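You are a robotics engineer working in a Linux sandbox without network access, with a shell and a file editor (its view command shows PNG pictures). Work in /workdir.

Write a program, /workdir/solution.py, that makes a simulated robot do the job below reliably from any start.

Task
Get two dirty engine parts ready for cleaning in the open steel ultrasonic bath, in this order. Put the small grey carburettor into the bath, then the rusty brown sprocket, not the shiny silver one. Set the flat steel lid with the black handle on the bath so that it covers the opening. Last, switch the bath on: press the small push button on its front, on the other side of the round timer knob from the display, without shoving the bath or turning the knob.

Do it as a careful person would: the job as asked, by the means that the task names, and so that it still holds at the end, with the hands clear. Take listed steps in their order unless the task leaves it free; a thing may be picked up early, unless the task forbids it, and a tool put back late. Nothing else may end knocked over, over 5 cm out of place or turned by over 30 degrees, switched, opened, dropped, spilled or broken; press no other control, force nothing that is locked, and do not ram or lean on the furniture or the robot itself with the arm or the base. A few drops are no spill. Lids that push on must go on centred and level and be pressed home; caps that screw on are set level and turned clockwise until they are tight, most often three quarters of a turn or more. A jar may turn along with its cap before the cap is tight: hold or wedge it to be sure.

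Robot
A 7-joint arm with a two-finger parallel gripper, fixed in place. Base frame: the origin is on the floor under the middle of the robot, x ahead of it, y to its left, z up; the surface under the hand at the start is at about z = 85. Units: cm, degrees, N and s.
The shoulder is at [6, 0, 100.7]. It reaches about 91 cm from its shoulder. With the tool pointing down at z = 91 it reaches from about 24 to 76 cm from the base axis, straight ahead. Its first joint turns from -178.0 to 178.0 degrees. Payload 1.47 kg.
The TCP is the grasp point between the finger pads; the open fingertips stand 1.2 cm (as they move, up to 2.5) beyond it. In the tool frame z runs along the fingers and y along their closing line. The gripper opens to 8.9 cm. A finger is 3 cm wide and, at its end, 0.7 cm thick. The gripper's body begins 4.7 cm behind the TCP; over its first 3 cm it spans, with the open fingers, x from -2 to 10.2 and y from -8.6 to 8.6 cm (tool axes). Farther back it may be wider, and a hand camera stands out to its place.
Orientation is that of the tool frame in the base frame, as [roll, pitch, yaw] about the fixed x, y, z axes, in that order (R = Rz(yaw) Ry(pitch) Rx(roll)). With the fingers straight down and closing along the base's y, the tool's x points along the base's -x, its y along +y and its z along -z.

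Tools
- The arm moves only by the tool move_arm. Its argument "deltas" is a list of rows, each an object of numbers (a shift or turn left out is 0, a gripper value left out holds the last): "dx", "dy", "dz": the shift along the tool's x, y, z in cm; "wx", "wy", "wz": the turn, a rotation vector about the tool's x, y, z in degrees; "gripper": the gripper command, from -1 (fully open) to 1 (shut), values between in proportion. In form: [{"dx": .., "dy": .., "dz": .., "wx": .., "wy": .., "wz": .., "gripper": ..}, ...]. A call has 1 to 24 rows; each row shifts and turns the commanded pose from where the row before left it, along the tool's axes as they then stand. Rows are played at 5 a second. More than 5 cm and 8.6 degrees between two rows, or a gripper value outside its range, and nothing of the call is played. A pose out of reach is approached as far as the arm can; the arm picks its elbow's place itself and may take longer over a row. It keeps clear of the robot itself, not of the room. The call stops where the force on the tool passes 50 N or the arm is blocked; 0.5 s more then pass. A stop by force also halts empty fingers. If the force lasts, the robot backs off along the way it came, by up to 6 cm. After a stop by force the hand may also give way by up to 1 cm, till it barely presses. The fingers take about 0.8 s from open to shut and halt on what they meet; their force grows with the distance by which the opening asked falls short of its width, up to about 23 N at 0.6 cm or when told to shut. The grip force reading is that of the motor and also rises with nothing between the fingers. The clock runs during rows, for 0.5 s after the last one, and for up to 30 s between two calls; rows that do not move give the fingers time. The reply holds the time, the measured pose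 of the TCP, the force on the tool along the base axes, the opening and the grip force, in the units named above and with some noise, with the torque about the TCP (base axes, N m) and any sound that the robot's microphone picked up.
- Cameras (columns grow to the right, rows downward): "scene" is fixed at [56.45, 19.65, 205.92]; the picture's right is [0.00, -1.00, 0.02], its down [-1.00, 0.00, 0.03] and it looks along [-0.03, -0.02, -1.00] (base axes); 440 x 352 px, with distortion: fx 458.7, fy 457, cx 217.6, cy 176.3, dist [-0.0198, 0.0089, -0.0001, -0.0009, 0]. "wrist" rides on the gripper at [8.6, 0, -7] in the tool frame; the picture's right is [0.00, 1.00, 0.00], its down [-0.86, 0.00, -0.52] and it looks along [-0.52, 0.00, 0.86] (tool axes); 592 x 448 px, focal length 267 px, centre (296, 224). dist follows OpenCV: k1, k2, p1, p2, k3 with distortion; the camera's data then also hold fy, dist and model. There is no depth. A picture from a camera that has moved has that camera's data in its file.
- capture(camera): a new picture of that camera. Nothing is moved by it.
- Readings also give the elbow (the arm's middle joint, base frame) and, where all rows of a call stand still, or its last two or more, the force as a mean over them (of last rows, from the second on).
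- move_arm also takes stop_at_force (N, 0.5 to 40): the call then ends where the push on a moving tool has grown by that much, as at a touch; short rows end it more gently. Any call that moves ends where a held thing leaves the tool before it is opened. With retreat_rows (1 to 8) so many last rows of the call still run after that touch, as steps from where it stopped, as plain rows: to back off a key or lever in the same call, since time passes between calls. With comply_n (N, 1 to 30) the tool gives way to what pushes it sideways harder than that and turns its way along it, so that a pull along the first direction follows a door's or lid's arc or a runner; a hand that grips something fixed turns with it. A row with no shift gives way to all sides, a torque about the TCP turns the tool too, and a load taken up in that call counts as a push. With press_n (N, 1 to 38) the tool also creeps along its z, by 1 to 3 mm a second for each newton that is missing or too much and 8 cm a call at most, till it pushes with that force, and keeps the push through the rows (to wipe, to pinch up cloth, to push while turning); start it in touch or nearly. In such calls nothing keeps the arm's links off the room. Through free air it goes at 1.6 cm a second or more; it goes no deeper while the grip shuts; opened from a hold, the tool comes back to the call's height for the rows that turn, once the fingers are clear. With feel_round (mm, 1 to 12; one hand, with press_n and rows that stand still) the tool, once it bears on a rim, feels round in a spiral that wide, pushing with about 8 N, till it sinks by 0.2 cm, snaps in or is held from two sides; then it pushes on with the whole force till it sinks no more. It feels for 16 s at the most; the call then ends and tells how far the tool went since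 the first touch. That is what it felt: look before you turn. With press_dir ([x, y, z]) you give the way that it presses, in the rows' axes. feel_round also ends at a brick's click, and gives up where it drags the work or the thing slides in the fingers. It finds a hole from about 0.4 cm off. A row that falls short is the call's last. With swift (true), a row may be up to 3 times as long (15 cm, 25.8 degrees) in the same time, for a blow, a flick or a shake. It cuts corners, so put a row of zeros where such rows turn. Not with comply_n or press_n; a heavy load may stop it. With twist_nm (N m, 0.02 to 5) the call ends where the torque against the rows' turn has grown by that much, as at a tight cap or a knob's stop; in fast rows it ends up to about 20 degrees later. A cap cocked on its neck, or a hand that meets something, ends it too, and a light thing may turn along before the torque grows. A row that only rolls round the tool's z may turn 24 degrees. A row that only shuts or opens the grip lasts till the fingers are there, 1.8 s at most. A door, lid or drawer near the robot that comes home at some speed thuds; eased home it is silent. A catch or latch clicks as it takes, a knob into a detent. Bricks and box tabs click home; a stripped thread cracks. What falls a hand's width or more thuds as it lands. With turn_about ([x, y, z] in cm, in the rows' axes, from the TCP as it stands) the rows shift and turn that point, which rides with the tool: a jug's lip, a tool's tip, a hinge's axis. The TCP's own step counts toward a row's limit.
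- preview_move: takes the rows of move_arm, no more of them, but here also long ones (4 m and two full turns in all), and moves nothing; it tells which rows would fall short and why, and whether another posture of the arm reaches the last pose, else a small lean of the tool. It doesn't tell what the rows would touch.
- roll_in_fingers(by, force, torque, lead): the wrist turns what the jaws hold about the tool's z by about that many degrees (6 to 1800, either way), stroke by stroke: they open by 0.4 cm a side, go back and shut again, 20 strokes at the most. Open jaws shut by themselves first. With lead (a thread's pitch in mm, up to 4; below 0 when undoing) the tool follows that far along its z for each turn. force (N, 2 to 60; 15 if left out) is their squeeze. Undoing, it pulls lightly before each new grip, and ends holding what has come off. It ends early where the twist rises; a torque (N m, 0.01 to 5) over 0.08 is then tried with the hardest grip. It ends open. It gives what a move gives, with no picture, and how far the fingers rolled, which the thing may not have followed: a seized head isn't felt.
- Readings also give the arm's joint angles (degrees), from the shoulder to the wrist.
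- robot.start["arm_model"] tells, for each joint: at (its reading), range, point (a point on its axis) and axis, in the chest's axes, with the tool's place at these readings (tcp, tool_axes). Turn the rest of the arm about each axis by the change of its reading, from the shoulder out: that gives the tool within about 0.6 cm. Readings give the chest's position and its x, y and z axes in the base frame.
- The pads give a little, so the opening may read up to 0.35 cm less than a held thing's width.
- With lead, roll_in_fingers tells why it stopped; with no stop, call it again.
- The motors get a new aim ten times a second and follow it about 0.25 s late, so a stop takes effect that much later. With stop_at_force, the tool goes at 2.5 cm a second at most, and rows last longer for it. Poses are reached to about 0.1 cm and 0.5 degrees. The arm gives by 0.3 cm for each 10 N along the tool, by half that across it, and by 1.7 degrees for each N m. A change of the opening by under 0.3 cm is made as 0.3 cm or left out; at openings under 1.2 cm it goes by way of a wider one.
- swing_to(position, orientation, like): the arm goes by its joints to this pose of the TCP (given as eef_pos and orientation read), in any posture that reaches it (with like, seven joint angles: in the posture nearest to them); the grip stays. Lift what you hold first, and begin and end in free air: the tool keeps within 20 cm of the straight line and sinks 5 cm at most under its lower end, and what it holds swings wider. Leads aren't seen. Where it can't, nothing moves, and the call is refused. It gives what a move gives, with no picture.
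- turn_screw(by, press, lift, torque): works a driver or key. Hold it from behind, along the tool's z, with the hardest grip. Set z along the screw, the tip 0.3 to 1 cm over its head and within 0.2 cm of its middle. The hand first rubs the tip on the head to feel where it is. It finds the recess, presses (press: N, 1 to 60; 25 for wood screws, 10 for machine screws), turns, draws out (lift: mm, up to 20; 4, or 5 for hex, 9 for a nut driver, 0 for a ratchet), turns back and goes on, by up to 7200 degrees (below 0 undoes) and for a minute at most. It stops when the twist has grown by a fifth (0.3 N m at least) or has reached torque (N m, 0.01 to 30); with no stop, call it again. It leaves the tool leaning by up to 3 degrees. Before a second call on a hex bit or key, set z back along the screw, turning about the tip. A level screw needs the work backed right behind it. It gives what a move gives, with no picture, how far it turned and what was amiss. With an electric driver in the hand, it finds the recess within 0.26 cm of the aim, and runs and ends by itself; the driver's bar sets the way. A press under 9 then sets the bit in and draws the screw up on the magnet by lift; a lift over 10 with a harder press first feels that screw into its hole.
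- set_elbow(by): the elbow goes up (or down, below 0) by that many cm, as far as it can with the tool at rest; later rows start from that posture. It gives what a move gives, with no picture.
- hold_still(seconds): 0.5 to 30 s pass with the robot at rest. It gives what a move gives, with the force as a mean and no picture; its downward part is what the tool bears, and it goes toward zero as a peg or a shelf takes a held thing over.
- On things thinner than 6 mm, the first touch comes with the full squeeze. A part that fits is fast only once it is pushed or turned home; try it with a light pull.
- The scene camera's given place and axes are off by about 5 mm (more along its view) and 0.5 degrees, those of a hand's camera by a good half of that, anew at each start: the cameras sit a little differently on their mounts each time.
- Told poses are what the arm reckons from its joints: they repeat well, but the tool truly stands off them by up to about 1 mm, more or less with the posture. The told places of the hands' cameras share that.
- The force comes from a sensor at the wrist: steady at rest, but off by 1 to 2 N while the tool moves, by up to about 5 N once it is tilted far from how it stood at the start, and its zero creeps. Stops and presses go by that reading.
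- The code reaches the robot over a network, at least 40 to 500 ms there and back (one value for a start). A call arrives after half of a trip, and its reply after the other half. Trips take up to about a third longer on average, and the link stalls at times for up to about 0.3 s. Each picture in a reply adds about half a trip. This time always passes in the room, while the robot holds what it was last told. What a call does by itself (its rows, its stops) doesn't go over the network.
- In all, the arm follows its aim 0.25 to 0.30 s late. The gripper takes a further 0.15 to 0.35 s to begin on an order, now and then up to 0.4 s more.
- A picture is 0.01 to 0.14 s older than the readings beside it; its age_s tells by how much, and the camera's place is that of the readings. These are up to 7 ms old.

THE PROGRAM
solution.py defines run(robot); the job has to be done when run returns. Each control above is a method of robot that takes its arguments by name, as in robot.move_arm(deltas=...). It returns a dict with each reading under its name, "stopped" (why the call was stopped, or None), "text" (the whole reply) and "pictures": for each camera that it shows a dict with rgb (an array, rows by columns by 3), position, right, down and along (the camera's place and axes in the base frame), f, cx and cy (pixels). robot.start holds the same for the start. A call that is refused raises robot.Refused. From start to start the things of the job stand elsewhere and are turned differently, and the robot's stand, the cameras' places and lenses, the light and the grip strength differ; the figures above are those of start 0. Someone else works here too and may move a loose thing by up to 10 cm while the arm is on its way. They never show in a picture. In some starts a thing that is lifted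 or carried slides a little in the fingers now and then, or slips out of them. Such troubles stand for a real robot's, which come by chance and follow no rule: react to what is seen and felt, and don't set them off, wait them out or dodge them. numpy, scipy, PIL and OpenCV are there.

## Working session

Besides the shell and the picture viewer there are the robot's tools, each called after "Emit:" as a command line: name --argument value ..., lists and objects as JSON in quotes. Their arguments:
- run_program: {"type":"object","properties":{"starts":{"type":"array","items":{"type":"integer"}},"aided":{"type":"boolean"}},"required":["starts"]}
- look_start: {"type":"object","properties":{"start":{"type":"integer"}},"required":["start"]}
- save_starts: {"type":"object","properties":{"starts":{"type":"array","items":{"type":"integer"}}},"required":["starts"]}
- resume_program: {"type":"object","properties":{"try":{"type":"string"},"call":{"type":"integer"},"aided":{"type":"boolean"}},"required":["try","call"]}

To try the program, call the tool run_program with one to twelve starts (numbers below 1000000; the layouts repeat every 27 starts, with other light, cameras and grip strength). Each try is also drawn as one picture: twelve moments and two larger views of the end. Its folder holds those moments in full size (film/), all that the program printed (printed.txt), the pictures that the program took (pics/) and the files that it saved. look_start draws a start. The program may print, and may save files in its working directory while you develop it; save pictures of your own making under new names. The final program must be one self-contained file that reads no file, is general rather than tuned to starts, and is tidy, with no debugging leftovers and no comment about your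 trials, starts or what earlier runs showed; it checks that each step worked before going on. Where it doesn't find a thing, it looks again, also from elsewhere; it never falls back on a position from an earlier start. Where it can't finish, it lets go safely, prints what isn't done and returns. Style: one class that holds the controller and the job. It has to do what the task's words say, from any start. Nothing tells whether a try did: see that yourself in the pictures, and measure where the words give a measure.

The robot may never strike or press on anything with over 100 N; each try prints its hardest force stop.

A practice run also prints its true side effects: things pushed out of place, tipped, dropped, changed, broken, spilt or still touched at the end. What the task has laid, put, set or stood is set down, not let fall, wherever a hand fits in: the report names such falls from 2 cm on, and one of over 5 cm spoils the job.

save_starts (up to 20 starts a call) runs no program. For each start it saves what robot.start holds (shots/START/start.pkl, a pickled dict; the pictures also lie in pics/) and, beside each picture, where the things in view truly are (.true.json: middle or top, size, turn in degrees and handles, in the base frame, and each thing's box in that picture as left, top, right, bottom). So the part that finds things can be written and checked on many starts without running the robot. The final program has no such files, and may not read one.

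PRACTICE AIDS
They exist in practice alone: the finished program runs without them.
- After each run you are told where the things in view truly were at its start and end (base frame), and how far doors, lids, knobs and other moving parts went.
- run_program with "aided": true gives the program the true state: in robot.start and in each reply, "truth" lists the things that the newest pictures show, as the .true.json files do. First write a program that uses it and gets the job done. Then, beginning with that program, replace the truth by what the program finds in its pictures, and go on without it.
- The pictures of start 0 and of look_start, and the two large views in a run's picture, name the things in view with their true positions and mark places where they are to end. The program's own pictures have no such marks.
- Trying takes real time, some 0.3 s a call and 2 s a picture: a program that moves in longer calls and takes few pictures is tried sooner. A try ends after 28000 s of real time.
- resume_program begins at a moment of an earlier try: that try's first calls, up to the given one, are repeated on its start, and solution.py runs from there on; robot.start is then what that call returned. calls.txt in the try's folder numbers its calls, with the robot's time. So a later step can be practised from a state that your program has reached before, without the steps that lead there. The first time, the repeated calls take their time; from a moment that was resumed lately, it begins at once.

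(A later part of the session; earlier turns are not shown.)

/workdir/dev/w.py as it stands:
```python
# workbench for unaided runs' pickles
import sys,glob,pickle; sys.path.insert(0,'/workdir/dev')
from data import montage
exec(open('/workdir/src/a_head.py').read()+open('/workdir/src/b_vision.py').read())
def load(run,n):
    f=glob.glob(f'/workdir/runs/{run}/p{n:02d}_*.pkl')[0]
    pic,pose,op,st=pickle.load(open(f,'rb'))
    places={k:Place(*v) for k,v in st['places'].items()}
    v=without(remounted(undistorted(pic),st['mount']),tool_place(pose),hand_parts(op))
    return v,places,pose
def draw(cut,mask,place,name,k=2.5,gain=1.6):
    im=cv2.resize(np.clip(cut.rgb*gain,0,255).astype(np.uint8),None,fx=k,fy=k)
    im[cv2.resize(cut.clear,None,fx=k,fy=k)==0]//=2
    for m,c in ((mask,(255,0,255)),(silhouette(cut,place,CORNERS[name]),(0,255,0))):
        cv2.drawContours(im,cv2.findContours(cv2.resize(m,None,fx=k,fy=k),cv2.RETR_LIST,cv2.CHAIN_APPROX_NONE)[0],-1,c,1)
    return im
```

View /workdir/dev/m.png

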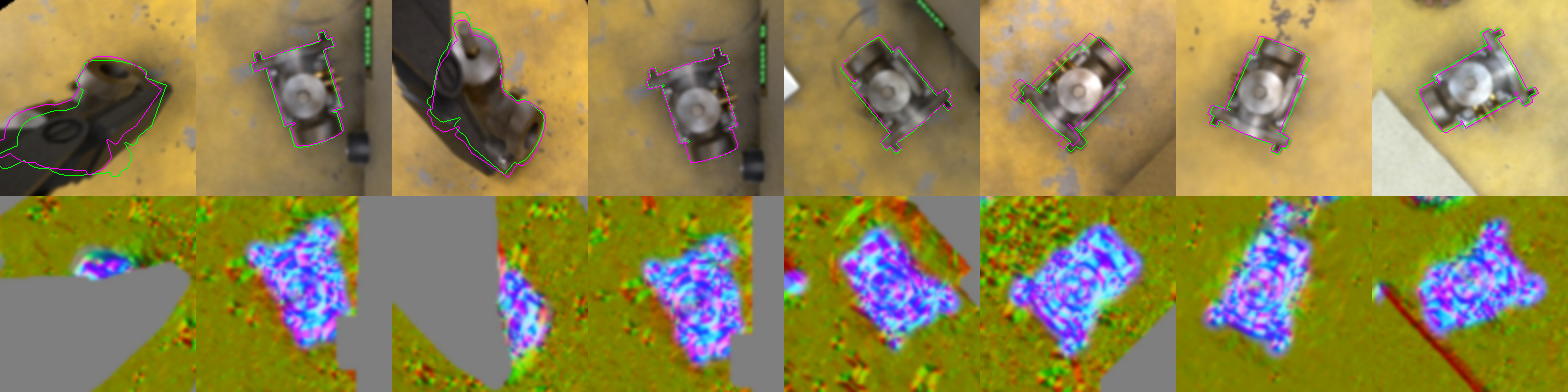

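```bash
ps aux | grep t25 | head -5 | cut -c1-110; kill -- -$(cat /tmp/bash_jobs.1000/803892bd95e0/pid); cd /workdir/dev; sed -i 's/^mounts=/cv2.setNumThreads(0); mounts=/' t25.py; sed -i 's/^def load(run,n):/cv2.setNumThreads(0)\ndef load(run,n):/' w.py; OPENBLAS_NUM_THREADS=1 timeout 500 python t25.py
```

```text
agent     6693  0.0  0.0   4320  2652 ?        S    22:07   0:00 grep t25
011_1/p15 tilt65 11s st 0.53/0.21 ly 0.79/0.41 tilt 61
011_5/p10 tilt122 8s st 0.48/0.21 ly 0.70/0.39 tilt 115
014_7/p09 tilt109 12s st 0.40/0.11 ly 0.78/0.42 tilt 110
014_7/p09 tilt109 4s st 0.44/0.22 ly 0.77/0.44 tilt 121
023_start0/[8, 9, 10] 16s st 0.57/0.32 ly 0.58/0.32 tilt 1
023_start2/[2, 3, 4] 17s st 0.70/0.37 ly 0.72/0.38 tilt 1
024_start4/[29, 30] 11s st 0.71/0.38 ly 0.72/0.40 tilt 1
024_start8/[26, 27] 8s st 0.75/0.43 ly 0.75/0.43 tilt 0
024_start9/[12, 13] 11s st 0.71/0.40 ly 0.73/0.42 tilt 2
031_start119/[2, 3, 4] 15s st 0.73/0.40 ly 0.74/0.40 tilt 2
031_start119/[8, 9, 10] 12s st 0.60/0.29 ly 0.63/0.31 tilt 10
031_start121/[7, 8] 10s st 0.78/0.43 ly 0.79/0.44 tilt 1
031_start121/[12, 13] 10s st 0.77/0.43 ly 0.79/0.46 tilt 1
031_start122/[5, 6, 7] 14s st 0.66/0.35 ly 0.69/0.37 tilt 8
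031_start122/[21] 4s st -0.09/0.16 ly 0.41/0.47 tilt 13
031_start122/[46, 47] 10s st 0.66/0.35 ly 0.67/0.35 tilt 9
031_start122/[65] 5s st 0.65/0.34 ly 0.67/0.35 tilt 1
031_start128/[18, 19] 8s st 0.65/0.32 ly 0.67/0.34 tilt 3
```

View /workdir/dev/m.png

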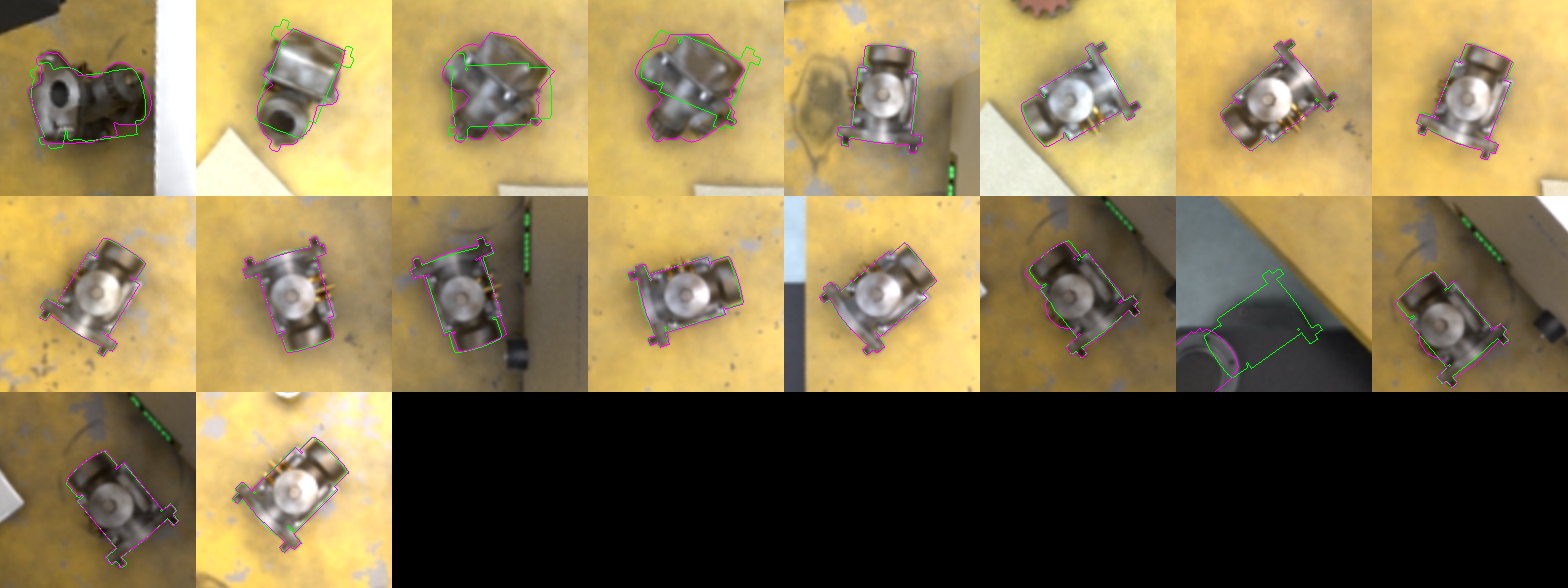

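```bash
cd /workdir; wc -l src/*.py; cat src/a_head.py src/b_vision.py
```

```text
  290 src/a_head.py
  340 src/b_vision.py
  274 src/c_ctrl.py
  179 src/d_eyes.py
  300 src/e_job.py
 1383 total
"""Load an ultrasonic bath with a carburettor and a sprocket, cover it and switch it on.

Lengths are in cm and angles in degrees, in the robot's base frame.

A pose of the tool is (x, y, z, heading, pitch, lean). With the last three at
zero the fingers point down and the hand camera stands toward +x. The heading
turns the hand about the vertical, the pitch tips the fingers toward the
camera's side and the lean tips them to its left, along their closing line.

A thing's place is the origin and the axes of its own frame. The bath's own x
runs to the right along its front and its y from the front to the back.
"""
import contextlib
import functools
import itertools
from collections import namedtuple

import cv2
import numpy as np
from scipy.optimize import least_squares
from scipy.spatial import ConvexHull
from scipy.spatial.transform import Rotation

# The arm and the hand.
ARM_SPAN = 64.7          # shoulder to wrist, all but stretched
WRIST_BACK = 24.7        # the wrist behind the TCP
WRIST_ASIDE = 7.6        # and beside the tool's axis
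WRIST_GIRTH = 6.5
FULL_OPENING = 8.9
EYE = np.array([8.6, 0.0, -7.0])

# The bench's top, and the things' measures from the middles of their feet.
BENCH = 85.0
RIM = 18.0
RIM_HALF = (13.5, 8.8)
TANK_HALF = (10.75, 6.0)
TANK_FLOOR = 6.0
KNOB_TO_BUTTON = 6.2
BUTTON_HEIGHT = 2.6
ALOFT = BENCH + RIM + 10               # from this height on the hand is free to swing
LID_HALF = (13.1, 8.4)
LID_TOP = 0.5
HANDLE = 2.65
HANDLE_WIDTH = 0.9
SPROCKET_RADIUS = 3.05
SPROCKET_TOP = 0.6
BULK = np.array([0.1, 0.0, -0.5])      # the carburettor's centre of mass, from the middle of its bore

Place = namedtuple('Place', 'origin frame')
# A picture without distortion, the mask of its usable pixels, and its camera's place and matrix.
View = namedtuple('View', 'rgb clear eye matrix')
# A way to take a thing: the tool's pose, the thing's width there and the opening to come in with.
Grasp = namedtuple('Grasp', 'merit pose width opening')
# A thing in the fingers: the tool's pose as it was taken, the opening on it and the least that still tells of it,
# and its place and outline in the tool's frame.
Held = namedtuple('Held', 'name pose width least place outline')


class Setback(Exception):
    """A step did not work out."""


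class Shortfall(Setback):
    """The arm did not get to a pose, as with a joint at its limit."""


# ---------------------------------------------------------------- geometry

def wrap(angle, period=360.0):
    return (angle + period / 2) % period - period / 2


def along(yaw):
    return np.array([np.cos(np.radians(yaw)), np.sin(np.radians(yaw)), 0.0])


def spin(yaw):
    return np.column_stack([along(yaw), along(yaw + 90), [0, 0, 1]])


def upright(point, yaw):
    return Place(np.array(point, float), spin(yaw))


def yaw_of(place):
    return np.degrees(np.arctan2(place.frame[1, 0], place.frame[0, 0]))


def tilt_of(place):
    return np.degrees(np.arccos(np.clip(place.frame[2, 2], -1, 1)))


def to_base(place, points):
    return np.asarray(points, float) @ place.frame.T + place.origin


def to_own(place, points):
    return (np.asarray(points, float) - place.origin) @ place.frame


def nudged(place, change):
    """A place shifted by three numbers and turned by the rotation vector after them."""
    return Place(place.origin + change[:3], cv2.Rodrigues(np.radians(change[3:6]))[0] @ place.frame)


def apart(point, other):
    """The distance between two points, seen from above."""
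    return np.linalg.norm(np.asarray(point)[..., :2] - np.asarray(other)[..., :2], axis=-1)


def axes(poses):
    """The tool's axes, as matrix columns, at one pose or at many."""
    poses = np.asarray(poses, float)
    angles = np.stack([180 + poses[..., 5], -poses[..., 4], poses[..., 3]], -1)
    return Rotation.from_euler('xyz', angles, degrees=True).as_matrix()


def tool_place(pose):
    return Place(pose[:3], axes(pose))


def angles_of(frame):
    """The heading, pitch and lean that give the tool these axes."""
    roll, pitch, yaw = Rotation.from_matrix(frame).as_euler('xyz', degrees=True)
    return yaw, -pitch, wrap(roll - 180)


def pose_at(point, heading, pitch=0.0, lean=0.0, tool_point=(0, 0, 0)):
    """The pose that brings a point of the tool's frame to a point of the room; also for many at once."""
    pose = np.stack(np.broadcast_arrays(*np.asarray(point, float).T, heading, pitch, lean), -1)
    pose[..., :3] -= axes(pose) @ np.asarray(tool_point, float)
    return pose


def shifted(pose, shift):
    return pose + np.r_[shift, 0, 0, 0]


def raised(pose, height):
    return shifted(pose, [0, 0, height])


def alike(pose, other, tolerance):
    """Whether two poses lie within so many cm of each other, and four times as many degrees."""
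    return (np.linalg.norm(pose[:3] - other[:3]) < tolerance
            and np.abs(wrap(pose[3:] - other[3:])).max() < 4 * tolerance)


def fingertip(opening):
    """How far the fingertips stand beyond the TCP; their links swing on an arc."""
    return np.sqrt(5.5 ** 2 - (opening / 2 - 0.9) ** 2) - 3.0


# ------------------------------------------------------------------ shapes

def lattice(*ranges):
    return np.array(list(itertools.product(*ranges)), float)


def span(start, end, pitch):
    return np.linspace(start, end, 2 + int(abs(end - start) / pitch))


def block(low, high, pitch=0.25):
    return lattice(*(span(start, end, pitch) for start, end in zip(low, high)))


def drum(axis, start, end, radius, shift=(0, 0, 0)):
    """Points on a cylinder along one of the axes."""
    points = [np.roll([run, *(size * along(angle)[:2])], axis) for run in span(start, end, 0.25)
              for size in (radius, radius / 2) for angle in range(0, 360, 12)]
    return np.array(points) + shift


def corners(points):
    return points[ConvexHull(points).vertices]


def rectangle(half, z):
    return np.array([(x * half[0], y * half[1], z) for x, y in [(1, 1), (-1, 1), (-1, -1), (1, -1), (1, 1)]])


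def dashes(*lines, pitch=0.6):
    """Short pieces along polylines, as pairs of points, leaving out the corners."""
    pieces = []
    for line in lines:
        for start, end in zip(line, line[1:]):
            points = np.linspace(start, end, 4 + int(np.linalg.norm(end - start) / pitch))[1:-1]
            pieces += zip(points, points[1:])
    return np.array(pieces)


# The things, in convex parts. The carburettor's origin is the middle of its bore.
PARTS = {
    'bath': [block(low, high, 30) for low, high in [
        ((-13.6, -8.9, 0), (13.6, 8.9, TANK_FLOOR)), ((2, -10.8, 1.9), (4.6, -8, 4.5)),     # body, knob
        ((-13.6, -8.9, 0), (-TANK_HALF[0], 8.9, RIM)), ((TANK_HALF[0], -8.9, 0), (13.6, 8.9, RIM)),
        ((-13.6, -8.9, 0), (13.6, -TANK_HALF[1], RIM)), ((-13.6, TANK_HALF[1], 0), (13.6, 8.9, RIM))]],
    'carburettor': [
        block((-2, -2, -3.85), (2, 2, -1.6)), block((-2.25, -2.25, -1.6), (2.25, 2.25, -1.3)),  # bowl
        drum(0, -2.3, 2.3, 1.4), drum(0, -3.55, -2.3, 1.78),                                    # bore, bell
        np.vstack([drum(0, 2.3, 2.9, size, (0, y, 0)) for y, size in [(0, 1.9), (2.4, 0.6), (-2.4, 0.6)]]),
        *(drum(0, 2.9, 3.55, 0.25, (0, y, 0)) for y in (2.4, -2.4)),                            # flange, studs
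        drum(2, 0, 2.6, 1.2), drum(2, 2.6, 3.35, 1.4), drum(2, 3.35, 4.75, 0.38)],              # tower
    'sprocket': [drum(2, 0, SPROCKET_TOP, SPROCKET_RADIUS)],
    'lid': [block((-LID_HALF[0], -LID_HALF[1], 0), (*LID_HALF, LID_TOP), 2.5),
            block((-4.5, -0.45, LID_TOP), (4.5, 0.45, 3.1), 10)]}
# The carburettor's two adjusting screws and its fuel pipe, which the fingers must keep off.
FITTINGS = np.vstack([drum(1, -2.4, -1.2, 0.45, (0.7, 0, 0.55)), drum(1, -2.35, -1.2, 0.4, (-0.8, 0, -0.3)),
                      drum(1, -2.9, -1.2, 0.25, (-0.15, 0, -0.8))])
CORNERS = {name: [corners(part) for part in parts] for name, parts in PARTS.items()}
BOXES = {name: [(part.min(0), part.max(0)) for part in parts] for name, parts in PARTS.items()}
OUTLINES = {'carburettor': corners(np.vstack(PARTS['carburettor']))[::2],
            'sprocket': drum(2, 0, 0.1, SPROCKET_RADIUS)[:30], 'lid': PARTS['lid'][0][::2]}

# Edges, each with its brighter side on the left.
RIM_EDGES = dashes(rectangle(RIM_HALF, RIM), rectangle(TANK_HALF, RIM)[::-1])
PLATE_EDGES = dashes(rectangle(LID_HALF, LID_TOP - 0.1))
HANDLE_EDGES = dashes(rectangle((4.4, HANDLE_WIDTH / 2), HANDLE)[::-1], pitch=0.25)


def rested(name, place, level):
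    """A place raised or lowered until the thing rests on a level."""
    return Place(place.origin + [0, 0, level - to_base(place, OUTLINES[name])[:, 2].min()], place.frame)


def finger_edges(opening):
    """The edges of the fingertips that the hand camera sees, in the tool's frame."""
    half, tip = opening / 2 + 0.1, fingertip(opening) - 0.035
< truncated lines 274-372 >
...min() < 1:     # cut off what lies behind the camera
            ahead, behind = own[own[:, 2] >= 1][:, None], own[own[:, 2] < 1]
            cuts = ahead + (behind - ahead) * (ahead[..., 2:] - 1) / (ahead - behind)[..., 2:]
            own = np.vstack([*ahead, *cuts, np.empty((0, 3))])
        if len(own):
            pixels = own @ view.matrix[:2].T / own[:, 2:]
            cv2.fillConvexPoly(mask, cv2.convexHull((8 * pixels).astype(np.int32)), 1, shift=3)
    return mask


def without(view, place, parts):
    """A view with some parts masked out."""
    return view._replace(clear=view.clear & ~silhouette(view, place, parts))


def closeup(view, point, half=7.0, size=112):
    """A square cut-out round a point of the room."""
    pixel = project(view, point)
    scale = size / 2 / half / scale_at(view, point)
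    warp = np.array([[scale, 0, size / 2 - scale * pixel[0]], [0, scale, size / 2 - scale * pixel[1]], [0, 0, 1]])
    rgb, clear = (cv2.warpAffine(image, warp[:2], (size, size)) for image in (view.rgb, view.clear))
    return View(rgb, clear, view.eye, warp @ view.matrix)


def plan(view, image, z):
    """An image redrawn as a plan of the level z, and where that level is in sight."""
    points = np.dstack([*np.meshgrid(GRID, GRID), np.full((len(GRID), len(GRID)), z)])
    pixels = project(view, points)
    return sample(image, pixels), sample(view.clear, pixels) * (to_own(view.eye, points)[..., 2] > 1)


def peaks(score, least):
    """The local maxima of a plan, as (row, column)."""
    return np.argwhere((score >= cv2.dilate(score, np.ones((15, 15)))) & (score > least))


def ramp(value, low, high):
    return np.clip((value - low) / (high - low), 0, 1).astype(np.float32)


def steeliness(view):
    """A grey picture in which steel is brighter than the yellow bench."""
    return cv2.GaussianBlur(view.rgb.astype(np.float32) @ np.float32([0.15, 0.15, 0.7]), (0, 0), 0.8)


def yellow(view):
    red, green, blue = np.moveaxis(view.rgb.astype(np.float32), 2, 0)
    return (blue < 0.65 * green) & (red > 0.9 * green) & (red < 1.5 * green) & (view.clear > 0)


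def likeness(name, view):
    """How much each pixel has the colour of a small part, from 0 to 1, judged against the bench's.

    Where no bench shows, as in the tank, whatever is dark counts.
    """
    colours = cv2.GaussianBlur(view.rgb.astype(np.float32), (0, 0), 0.7) + 10
    red, green, blue = np.moveaxis(colours, 2, 0)
    bench = yellow(view)
    if bench.mean() < 0.005:
        return ramp(green / np.median(green[view.clear > 0]), 0.85, 0.6)
    ground = np.median(colours[bench], axis=0)
    if name == 'sprocket':
        slope = np.log(ground[0] / ground[1]) / max(0.4, np.log(ground[1] / ground[2]))
        rust = np.log(red / green) - slope * np.abs(np.log(green / blue))
        return ramp(rust, 0.1, 0.25) * ramp(green / red, 0.35, 0.45)
    top = colours.max(2)
    return (ramp(top / ground[0], 0.95, 0.65) * ramp(blue / top, 0.45, 0.65)
            * ramp(red / top, 0.65, 0.8) * ramp(green / top, 0.68, 0.8))


def busyness(view, level):
    """How much the picture varies in all directions, as it does on a machined part but not in a shadow."""
    scale = view.matrix[0, 0] / abs(view.eye.origin[2] - level)
    grey = cv2.GaussianBlur(np.log(view.rgb.mean(2) + 15), (0, 0), 0.2 * scale)
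    dy, dx = np.gradient(grey * scale) * cv2.erode(view.clear, np.ones((5, 5)))
    xx, yy, xy = (cv2.GaussianBlur(product, (0, 0), 0.45 * scale) for product in (dx * dx, dy * dy, dx * dy))
    return ramp(np.sqrt(np.abs((xx + yy) / 2 - np.hypot((xx - yy) / 2, xy))), 0.08, 0.2)


def spot_blobs(name, view, level):
    """Where a small part may lie on a level, as (score, place): its colour within, the bench round it."""
    height, core, near, far = BLOBS[name]
    layers = np.dstack([likeness(name, view), yellow(view), np.log(view.rgb.max(2) + 10.0)])
    layers, seen = plan(view, cv2.GaussianBlur(layers.astype(np.float32), (0, 0), 0.6), level + height)
    like, bench, brightness = cv2.split(layers)
    if name == 'carburettor':      # unlike a shadow it has sharp contrasts, glints among them
        like *= ramp(cv2.morphologyEx(brightness, cv2.MORPH_GRADIENT, np.ones((5, 5))), 0.2, 0.4)
    like = cv2.morphologyEx(like, cv2.MORPH_CLOSE, np.ones((5, 5)))

    def mean(image, region, needed):
        kernel = np.float32(region / region.sum())
        cover = cv2.filter2D(np.float32(seen), -1, kernel)
        return cv2.filter2D(image * seen, -1, kernel) / np.where(cover > needed, cover, np.nan)

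    radius = np.hypot(*np.mgrid[-16:17, -16:17]) / 2
    ring = (radius >= near) & (radius <= far)
    score = (mean(like, radius <= core, 0.6) - 1.5 * mean(like, ring, 0.1)) * (1 + mean(bench, ring, 0.1)) / 2
    score = np.nan_to_num(score).astype(np.float32)
    return [(score[row, column], rested(name, upright([GRID[column], GRID[row], 0], 0), level))
            for row, column in peaks(score, 0.15)]


def spot_outlines(view, outlines, level):
    """Where a thing may stand on a level, as (score, place), by how well all its outlines show."""
    yaws = np.arange(0, 180, 4)
    scores = np.ones((len(yaws), len(GRID), len(GRID)), np.float32)
    for outline in outlines:
        grey, seen = plan(view, steeliness(view), level + outline[0, 0, 2])
        slopes = np.array(np.gradient(cv2.GaussianBlur(grey, (0, 0), 0.8)))[::-1]
        slopes *= cv2.erode(seen, np.ones((7, 7))) / (np.linalg.norm(slopes, axis=0) + 6)
        for yaw, score in zip(yaws, scores):
            pieces = outline @ spin(yaw).T
            lefts = np.cross([0, 0, 1], pieces[:, 1] - pieces[:, 0])
            lefts /= np.linalg.norm(lefts, axis=1, keepdims=True) * len(pieces)
            columns, rows = np.round(2 * pieces.mean(1)[:, :2] + 34).astype(int).T
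            kernels = np.zeros((69, 69, 3), np.float32)
            np.add.at(kernels, (rows, columns), lefts)
            shown = sum(cv2.filter2D(slopes[axis], -1, kernels[..., axis].copy()) for axis in (0, 1))
            score *= np.maximum(shown, 0) ** (1 / len(outlines))
    best = scores.max(0)
    return [(best[row, column], upright([GRID[column], GRID[row], level], yaws[scores[:, row, column].argmax()]))
            for row, column in peaks(best, 0.25)]


def find_edges(view, pieces, reach):
    """Near each piece in sight, the strongest step up in brightness toward its left.

    Gives the numbers of the pieces that have one, with the steps' pixels and normals.
    """
    ends = project(view, pieces)
    normals = np.diff(ends, axis=1)[:, 0, ::-1] * [1, -1]
    normals /= np.linalg.norm(normals, axis=1, keepdims=True) + 1e-9
    lines = ends.mean(1)[:, None] + np.arange(-reach, reach + 0.01, 0.25)[:, None] * normals[:, None]
    grey = steeliness(view)
    steps = sample(grey, lines + normals[:, None]) - sample(grey, lines - normals[:, None])
    found = np.flatnonzero((steps.max(1) > 8) & (sample(view.clear, lines).min(1) > 0))
    return found, lines[found, steps.argmax(1)[found]], normals[found]


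def misses(view, pieces, edges):
    """By how many pixels the pieces miss the edges found for them."""
    found, pixels, normals = edges
    return np.sum((project(view, pieces[found].mean(1)) - pixels) * normals, axis=1)


def fit_edges(scenery, count, scale):
    """Fit `count` numbers so that the (view, pieces) pairs made of them meet the pictures' edges."""
    change = np.zeros(count)
    for reach in np.maximum(2.0, scale * np.array([2.0, 1.2, 0.6, 0.3])):
        found = [find_edges(*pair, reach) for pair in scenery(change)]

        def errors(trial):
            return np.concatenate([misses(*pair, edges) for pair, edges in zip(scenery(trial), found)] + [trial / 3])

        change = least_squares(errors, change, loss='cauchy', f_scale=reach / 3).x
    return change


def scale_at(view, point):
    """Pixels for each cm, at a point of the room."""
    return view.matrix[0, 0] / to_own(view.eye, point)[2]


def edge_share(view, place, outline, tolerance=0.15):
    """The share of an outline's pieces in sight that lie on an edge of the picture."""
    pieces = to_base(place, outline)
    reach = max(1.0, tolerance * scale_at(view, pieces.mean((0, 1))))
    met = np.abs(misses(view, pieces, find_edges(view, pieces, 2.5 * reach))) < reach
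    return met.sum() / max(sample(view.clear, project(view, pieces)).min(1).sum(), len(pieces) / 4)


def cut_out(name, view, point):
    """A close-up of a small part, and the mask that tells it from its surroundings."""
    cut = closeup(view, point)
    like = likeness(name, view)
    like = closeup(view._replace(rgb=like), point).rgb
    size = len(like)
    radius = np.hypot(*(np.mgrid[:size, :size] - size / 2 + 0.5)) / size * 14
    outside = (radius > 6) | (cut.clear == 0)
    guess = (like > 0.5) & (radius < BLOBS[name][2]) | (radius < 1.4)
    labels = np.where(outside, cv2.GC_BGD, np.where(guess, cv2.GC_PR_FGD, cv2.GC_PR_BGD)).astype(np.uint8)
    if np.count_nonzero(labels & 1) < 50 or cut.clear.mean() < 0.15:
        return cut, np.zeros_like(labels)
    rgb = np.where(cut.clear[..., None], cut.rgb, np.median(cut.rgb[~guess & (cut.clear > 0)], axis=0))
    cv2.grabCut(rgb.astype(np.uint8), labels, None, None, None, 3, cv2.GC_INIT_WITH_MASK)
    mask = cv2.morphologyEx(labels & 1, cv2.MORPH_OPEN, np.ones((3, 3)))
    shapes = cv2.findContours(mask, cv2.RETR_EXTERNAL, cv2.CHAIN_APPROX_SIMPLE)[0]
    shapes = [shape for shape in shapes if cv2.contourArea(shape) > 0.15 * mask.sum()]
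    mask = cv2.drawContours(np.zeros_like(mask), shapes, -1, 1, cv2.FILLED)
    return cut, cv2.dilate(mask, cv2.getStructuringElement(cv2.MORPH_CROSS, (3, 3))) & cut.clear


def overlap(name, place, cuts):
    """How well a part at a place fills the masks of its close-ups, from 0 to 1."""
    drawn = np.array([silhouette(cut, place, CORNERS[name]) & cut.clear for cut, _ in cuts])
    masks = np.array([mask for _, mask in cuts])
    return np.count_nonzero(drawn & masks) / max(np.count_nonzero(drawn | masks), 1)


def fit_masks(name, place, cuts, level, free, sizes=(1, 0.5, 0.25, 0.12)):
    """Shift and turn a part on a level, along the free ones of its six ways, to the best overlap."""
    moves = np.diag([0.6, 0.6, 0.6, 12, 12, 12])[free]
    best = overlap(name, place, cuts)
    for size in sizes:
        former = -1
        while best > former:
            former = best
            for move in np.vstack([moves, -moves]):
                trial = rested(name, nudged(place, size * move), level)
                score = overlap(name, trial, cuts)
                if score > best:
                    best, place = score, trial
    return best, place


def fit_carburettor(guess, cuts, level):
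    """The carburettor's best place, as (overlap, place): standing, unless it clearly lies at rest."""
    name = 'carburettor'
    middle = to_base(fit_masks(name, guess, cuts, level, [0, 1], [1])[1], BULK)

    def at_rest(place):
        return to_base(place, BULK)[2] < level + 4.0

    def best_of(frames, count, free):
        places = filter(at_rest, (rested(name, Place(middle - frame @ BULK, frame), level) for frame in frames))
        places = sorted(places, key=lambda place: -overlap(name, place, cuts))[:count]
        rough = sorted((fit_masks(name, place, cuts, level, free, [1]) for place in places), key=lambda fit: -fit[0])
        fine = [fit_masks(name, place, cuts, level, free) for _, place in rough[:1 + count // 6]]
        return max(fine, key=lambda fit: fit[0] * at_rest(fit[1]))

    standing = best_of([spin(yaw) for yaw in range(0, 360, 15)], 6, [0, 1, 5])
    if standing[0] > 0.9:
        return standing
    lying = best_of(Rotation.random(4000, random_state=0).as_matrix(), 72, [0, 1, 3, 4, 5])
    return lying if lying[0] > standing[0] + 0.04 / len(cuts) + 0.01 and tilt_of(lying[1]) > 35 else standing


def fit_bath(view, bath, fingers=None):
    """Fit the bath to its rim. With the fingers' edges given, also the camera's mounting error."""
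    def state(change):
        return nudged(bath, np.r_[change[:2], 0, 0, 0, change[2]]), change[3:] * (fingers is not None)

    def scenery(change):
        place, error = state(change)
        seen = remounted(view, error)
        pairs = [(seen, to_base(place, RIM_EDGES))]
        return pairs if fingers is None else pairs + [(seen._replace(clear=np.ones_like(view.clear)), fingers)]

    return state(fit_edges(scenery, 6, scale_at(view, to_base(bath, [0, 0, RIM]))))


def fit_lid(view, lid, free):
    """Fit the lid to its plate and its handle, along the free ones of its six ways to move."""
    pieces = np.vstack([PLATE_EDGES, HANDLE_EDGES])

    def place(change):
        return nudged(lid, change @ np.eye(6)[free])

    return place(fit_edges(lambda change: [(view, to_base(place(change), pieces))],
                           len(free), scale_at(view, lid.origin) / 2))


def news_in_tank(view, former, bath):
    """The tank's opening alone, divided by an earlier view from the same pose: only what is new is dark."""
    ratio = (view.rgb + 8.0) / (cv2.blur(former.rgb, (3, 3)) + 8.0)
    opening = silhouette(view, bath, [rectangle(np.subtract(TANK_HALF, 0.15), RIM)]) & view.clear
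    ratio /= np.median(ratio[opening > 0], axis=0)
    return view._replace(rgb=np.clip(200 * ratio, 0, 220).astype(np.uint8), clear=opening)


def panel_picture(view, bath, depth):
    """A plane before the bath's front, seen head-on: its colours, and the own x and z of its pixels."""
    x, z = np.meshgrid(np.arange(-12.5, 12.5, 0.1), np.arange(1.4, 6, 0.1))
    pixels = project(view, to_base(bath, np.dstack([x, np.full_like(x, -RIM_HALF[1] - depth), z])))
    rgb = sample(view.rgb, pixels).astype(np.float32)
    rgb[sample(view.clear, pixels) == 0] = np.median(rgb, axis=(0, 1))
    return rgb, x, z


def find_button(view, bath):
    """The button's middle in the bath's frame: beyond the dark knob, away from the green display."""
    rgb, x, _ = panel_picture(view, bath, 0)
    digits = rgb[..., 1] > 1.5 * np.maximum(rgb[..., 0], 0.8 * rgb[..., 2]) + 20
    if digits.sum() < 50:
        return None
    display = np.median(x[digits])
    rgb, x, _ = panel_picture(view, bath, 0.75)
    dark = np.float32((rgb.max(2) < 0.55 * np.median(rgb.max(2))) & (np.abs(x - display) > 5.5))
    disc = np.float32(np.hypot(*np.mgrid[-16:17, -16:17]) <= 16)
    cover = cv2.filter2D(dark, -1, disc / disc.sum(), borderType=cv2.BORDER_CONSTANT)
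    if cover.max() < 0.45:
        return None
    knob = x[cover > 0.95 * cover.max()].mean()
    return np.array([knob + KNOB_TO_BUTTON * np.sign(knob - display), -RIM_HALF[1] - 0.4, BUTTON_HEIGHT])


def lamp_is_lit(view, bath, button):
    """Whether the pilot lamp over the button shines, far brighter in green than the panel round it."""
    rgb, x, z = panel_picture(view, bath, 0)
    green = rgb[..., 1][(np.abs(x - button[0]) < 1.2) & (np.abs(z - button[2] - 1.5) < 0.6)]
    return green.max() > np.median(green) + 0.45 * (255 - np.median(green)) + 5
```

```bash
cd /workdir; cat dev/nv.py; cat dev/ed.py; cat build.sh
```

```text
from w import *
PIXELS=7; HALF=7; SLIDE=2
PAR=dict(c=.035,tol=.7,reg=.35,thr=.1)
teeth=[block((2.3,-.3,0),(3.05,.3,.6),9)@spin(k*360/14).T for k in range(14)]
SHAPES=dict(CORNERS,sprocket=[corners(drum(2,0,.6,2.5))]+[corners(t) for t in teeth])
def closeup(view, point):
    eye = Place(view.eye.origin, np.diag([1.0, -1, -1]))
    x, y, depth = to_own(eye, point)
    matrix = PIXELS * np.array([[depth, 0, HALF+SLIDE - x], [0, depth, HALF+SLIDE - y], [0, 0, 1 / PIXELS]])
    warp = matrix @ eye.frame.T @ view.eye.frame @ np.linalg.inv(view.matrix)
    size=2*(HALF+SLIDE)*PIXELS
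    rgb=cv2.GaussianBlur(view.rgb.astype(np.float32),(0,0),.5*scale_at(view,point)/PIXELS)
    rgb, clear = (cv2.warpPerspective(image, warp, (size, size)) for image in (rgb, view.clear))
    return View(rgb, clear, eye, matrix)
def traces(view,point):
    cut=closeup(view,point)
    dy,dx=np.gradient(np.log(cut.rgb+15),axis=(0,1))
    grain=((dx+1j*dy)**2).mean(2)
    ok=cv2.erode(cut.clear,np.ones((5,5)))
    grain*=ok/(np.abs(grain)+PAR['c']**2)
    r,g,b=cv2.split(cut.rgb+10)
    notb=np.maximum(ramp(b/g,.45,.7),ramp(r/g,1.35,1.55))
    body=(2*busyness(cut,point[2])*cv2.morphologyEx(notb,cv2.MORPH_CLOSE,np.ones((7,7)))-1)*ok
    lay=np.dstack([grain.real,grain.imag,body]).astype(np.float32)
    return cut,cv2.GaussianBlur(lay,(0,0),PAR['tol']),ok
def match(name,place,cuts,parts=False):
    total=0; m=SLIDE*PIXELS; T=[]; length=area=0
    for cut,lay,ok in cuts:
        mask=silhouette(cut,place,SHAPES[name])[m:-m,m:-m].astype(np.float32)
        soft=cv2.GaussianBlur(mask,(5,5),.8)
        s=(cv2.Sobel(soft,-1,1,0,ksize=1)+1j*cv2.Sobel(soft,-1,0,1,ksize=1))/2
        a=np.abs(s); s=s*s/(a+1e-6)
        length+=(a*ok[m:-m,m:-m]).sum(); area+=(mask*ok[m:-m,m:-m]).sum()
        T.append((s,mask))
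    length=max(length,10*PIXELS*len(cuts)); area=max(area,10*PIXELS**2*len(cuts))
    for (cut,lay,ok),(s,mask) in zip(cuts,T):
        total=total+cv2.matchTemplate(lay,np.dstack([s.real/length,s.imag/length,mask*PAR['reg']/(33*PIXELS**2*len(cuts))]).astype(np.float32),cv2.TM_CCORR)
    _,score,_,(c,r)=cv2.minMaxLoc(total)
    new=Place(place.origin+np.array([c-m,m-r,0])/PIXELS,place.frame)
    if parts:
        e=sum((lay[r:r+len(s),c:c+len(s),0]*s.real+lay[r:r+len(s),c:c+len(s),1]*s.imag).sum() for (cut,lay,ok),(s,mask) in zip(cuts,T))/length
        return score,new,e
    return score,new
def refine(name,place,cuts,level,free,sizes=(10,5,2.5)):
    best,place=match(name,place,cuts)
    moves=np.eye(6)[free]
    for size in sizes:
        former=-9
        while best>former+1e-3:
            former=best
            for move in np.vstack([moves,-moves]):
                s,p=match(name,rested(name,nudged(place,size*move),level),cuts)
                if s>best: best,place=s,p
    return best,place
def fitc(guess,cuts,level,n=1500,top=10):
    name='carburettor'; middle=guess
    def at_rest(place): return to_base(place, BULK)[2] < level + 4.0
    def best_of(frames,count,free):
        places=filter(at_rest,(rested(name,Place(middle-f@BULK,f),level) for f in frames))
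        fits=sorted((match(name,p,cuts) for p in places),key=lambda f:-f[0])[:count]
        return max((refine(name,p,cuts,level,free) for _,p in fits),key=lambda f:f[0]*at_rest(f[1]))
    st=best_of([spin(y) for y in range(0,360,10)],2,[5])
    ly=best_of(Rotation.random(n,random_state=0).as_matrix(),top,[3,4,5]) if n else st
    return st,ly
def draw2(cut,places,name,k=2):
    im=cv2.resize(np.clip(cut.rgb*1.5,0,255).astype(np.uint8),None,fx=k,fy=k)
    big=cut._replace(matrix=np.array([[k,0,(k-1)/2],[0,k,(k-1)/2],[0,0,1]])@cut.matrix,clear=np.ones(im.shape[:2],np.uint8))
    for p,c in zip(places,((0,255,0),(255,0,255))):
        cv2.drawContours(im,cv2.findContours(silhouette(big,p,SHAPES[name]),cv2.RETR_LIST,cv2.CHAIN_APPROX_NONE)[0],-1,c,1)
    return im[2*k*PIXELS:-2*k*PIXELS,2*k*PIXELS:-2*k*PIXELS]
def mk(t): v=View(*t); return v._replace(eye=Place(*v.eye))
H,V,C,D,J=['/workdir/src/'+n for n in ('a_head.py','b_vision.py','c_ctrl.py','d_eyes.py','e_job.py')]
def sub(p,a,b):
    s=open(p).read(); assert s.count(a)==1,(p,a,s.count(a)); open(p,'w').write(s.replace(a,b))
def between(p,a,b,new):
    s=open(p).read(); i=s.index(a); j=s.index(b,i); open(p,'w').write(s[:i]+new+s[j:])
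cd /workdir; cat src/a_head.py src/b_vision.py src/c_ctrl.py src/d_eyes.py src/e_job.py > solution.py
if [ "$1" = final ]; then sed -i '/# DEV$/d' solution.py; fi
```

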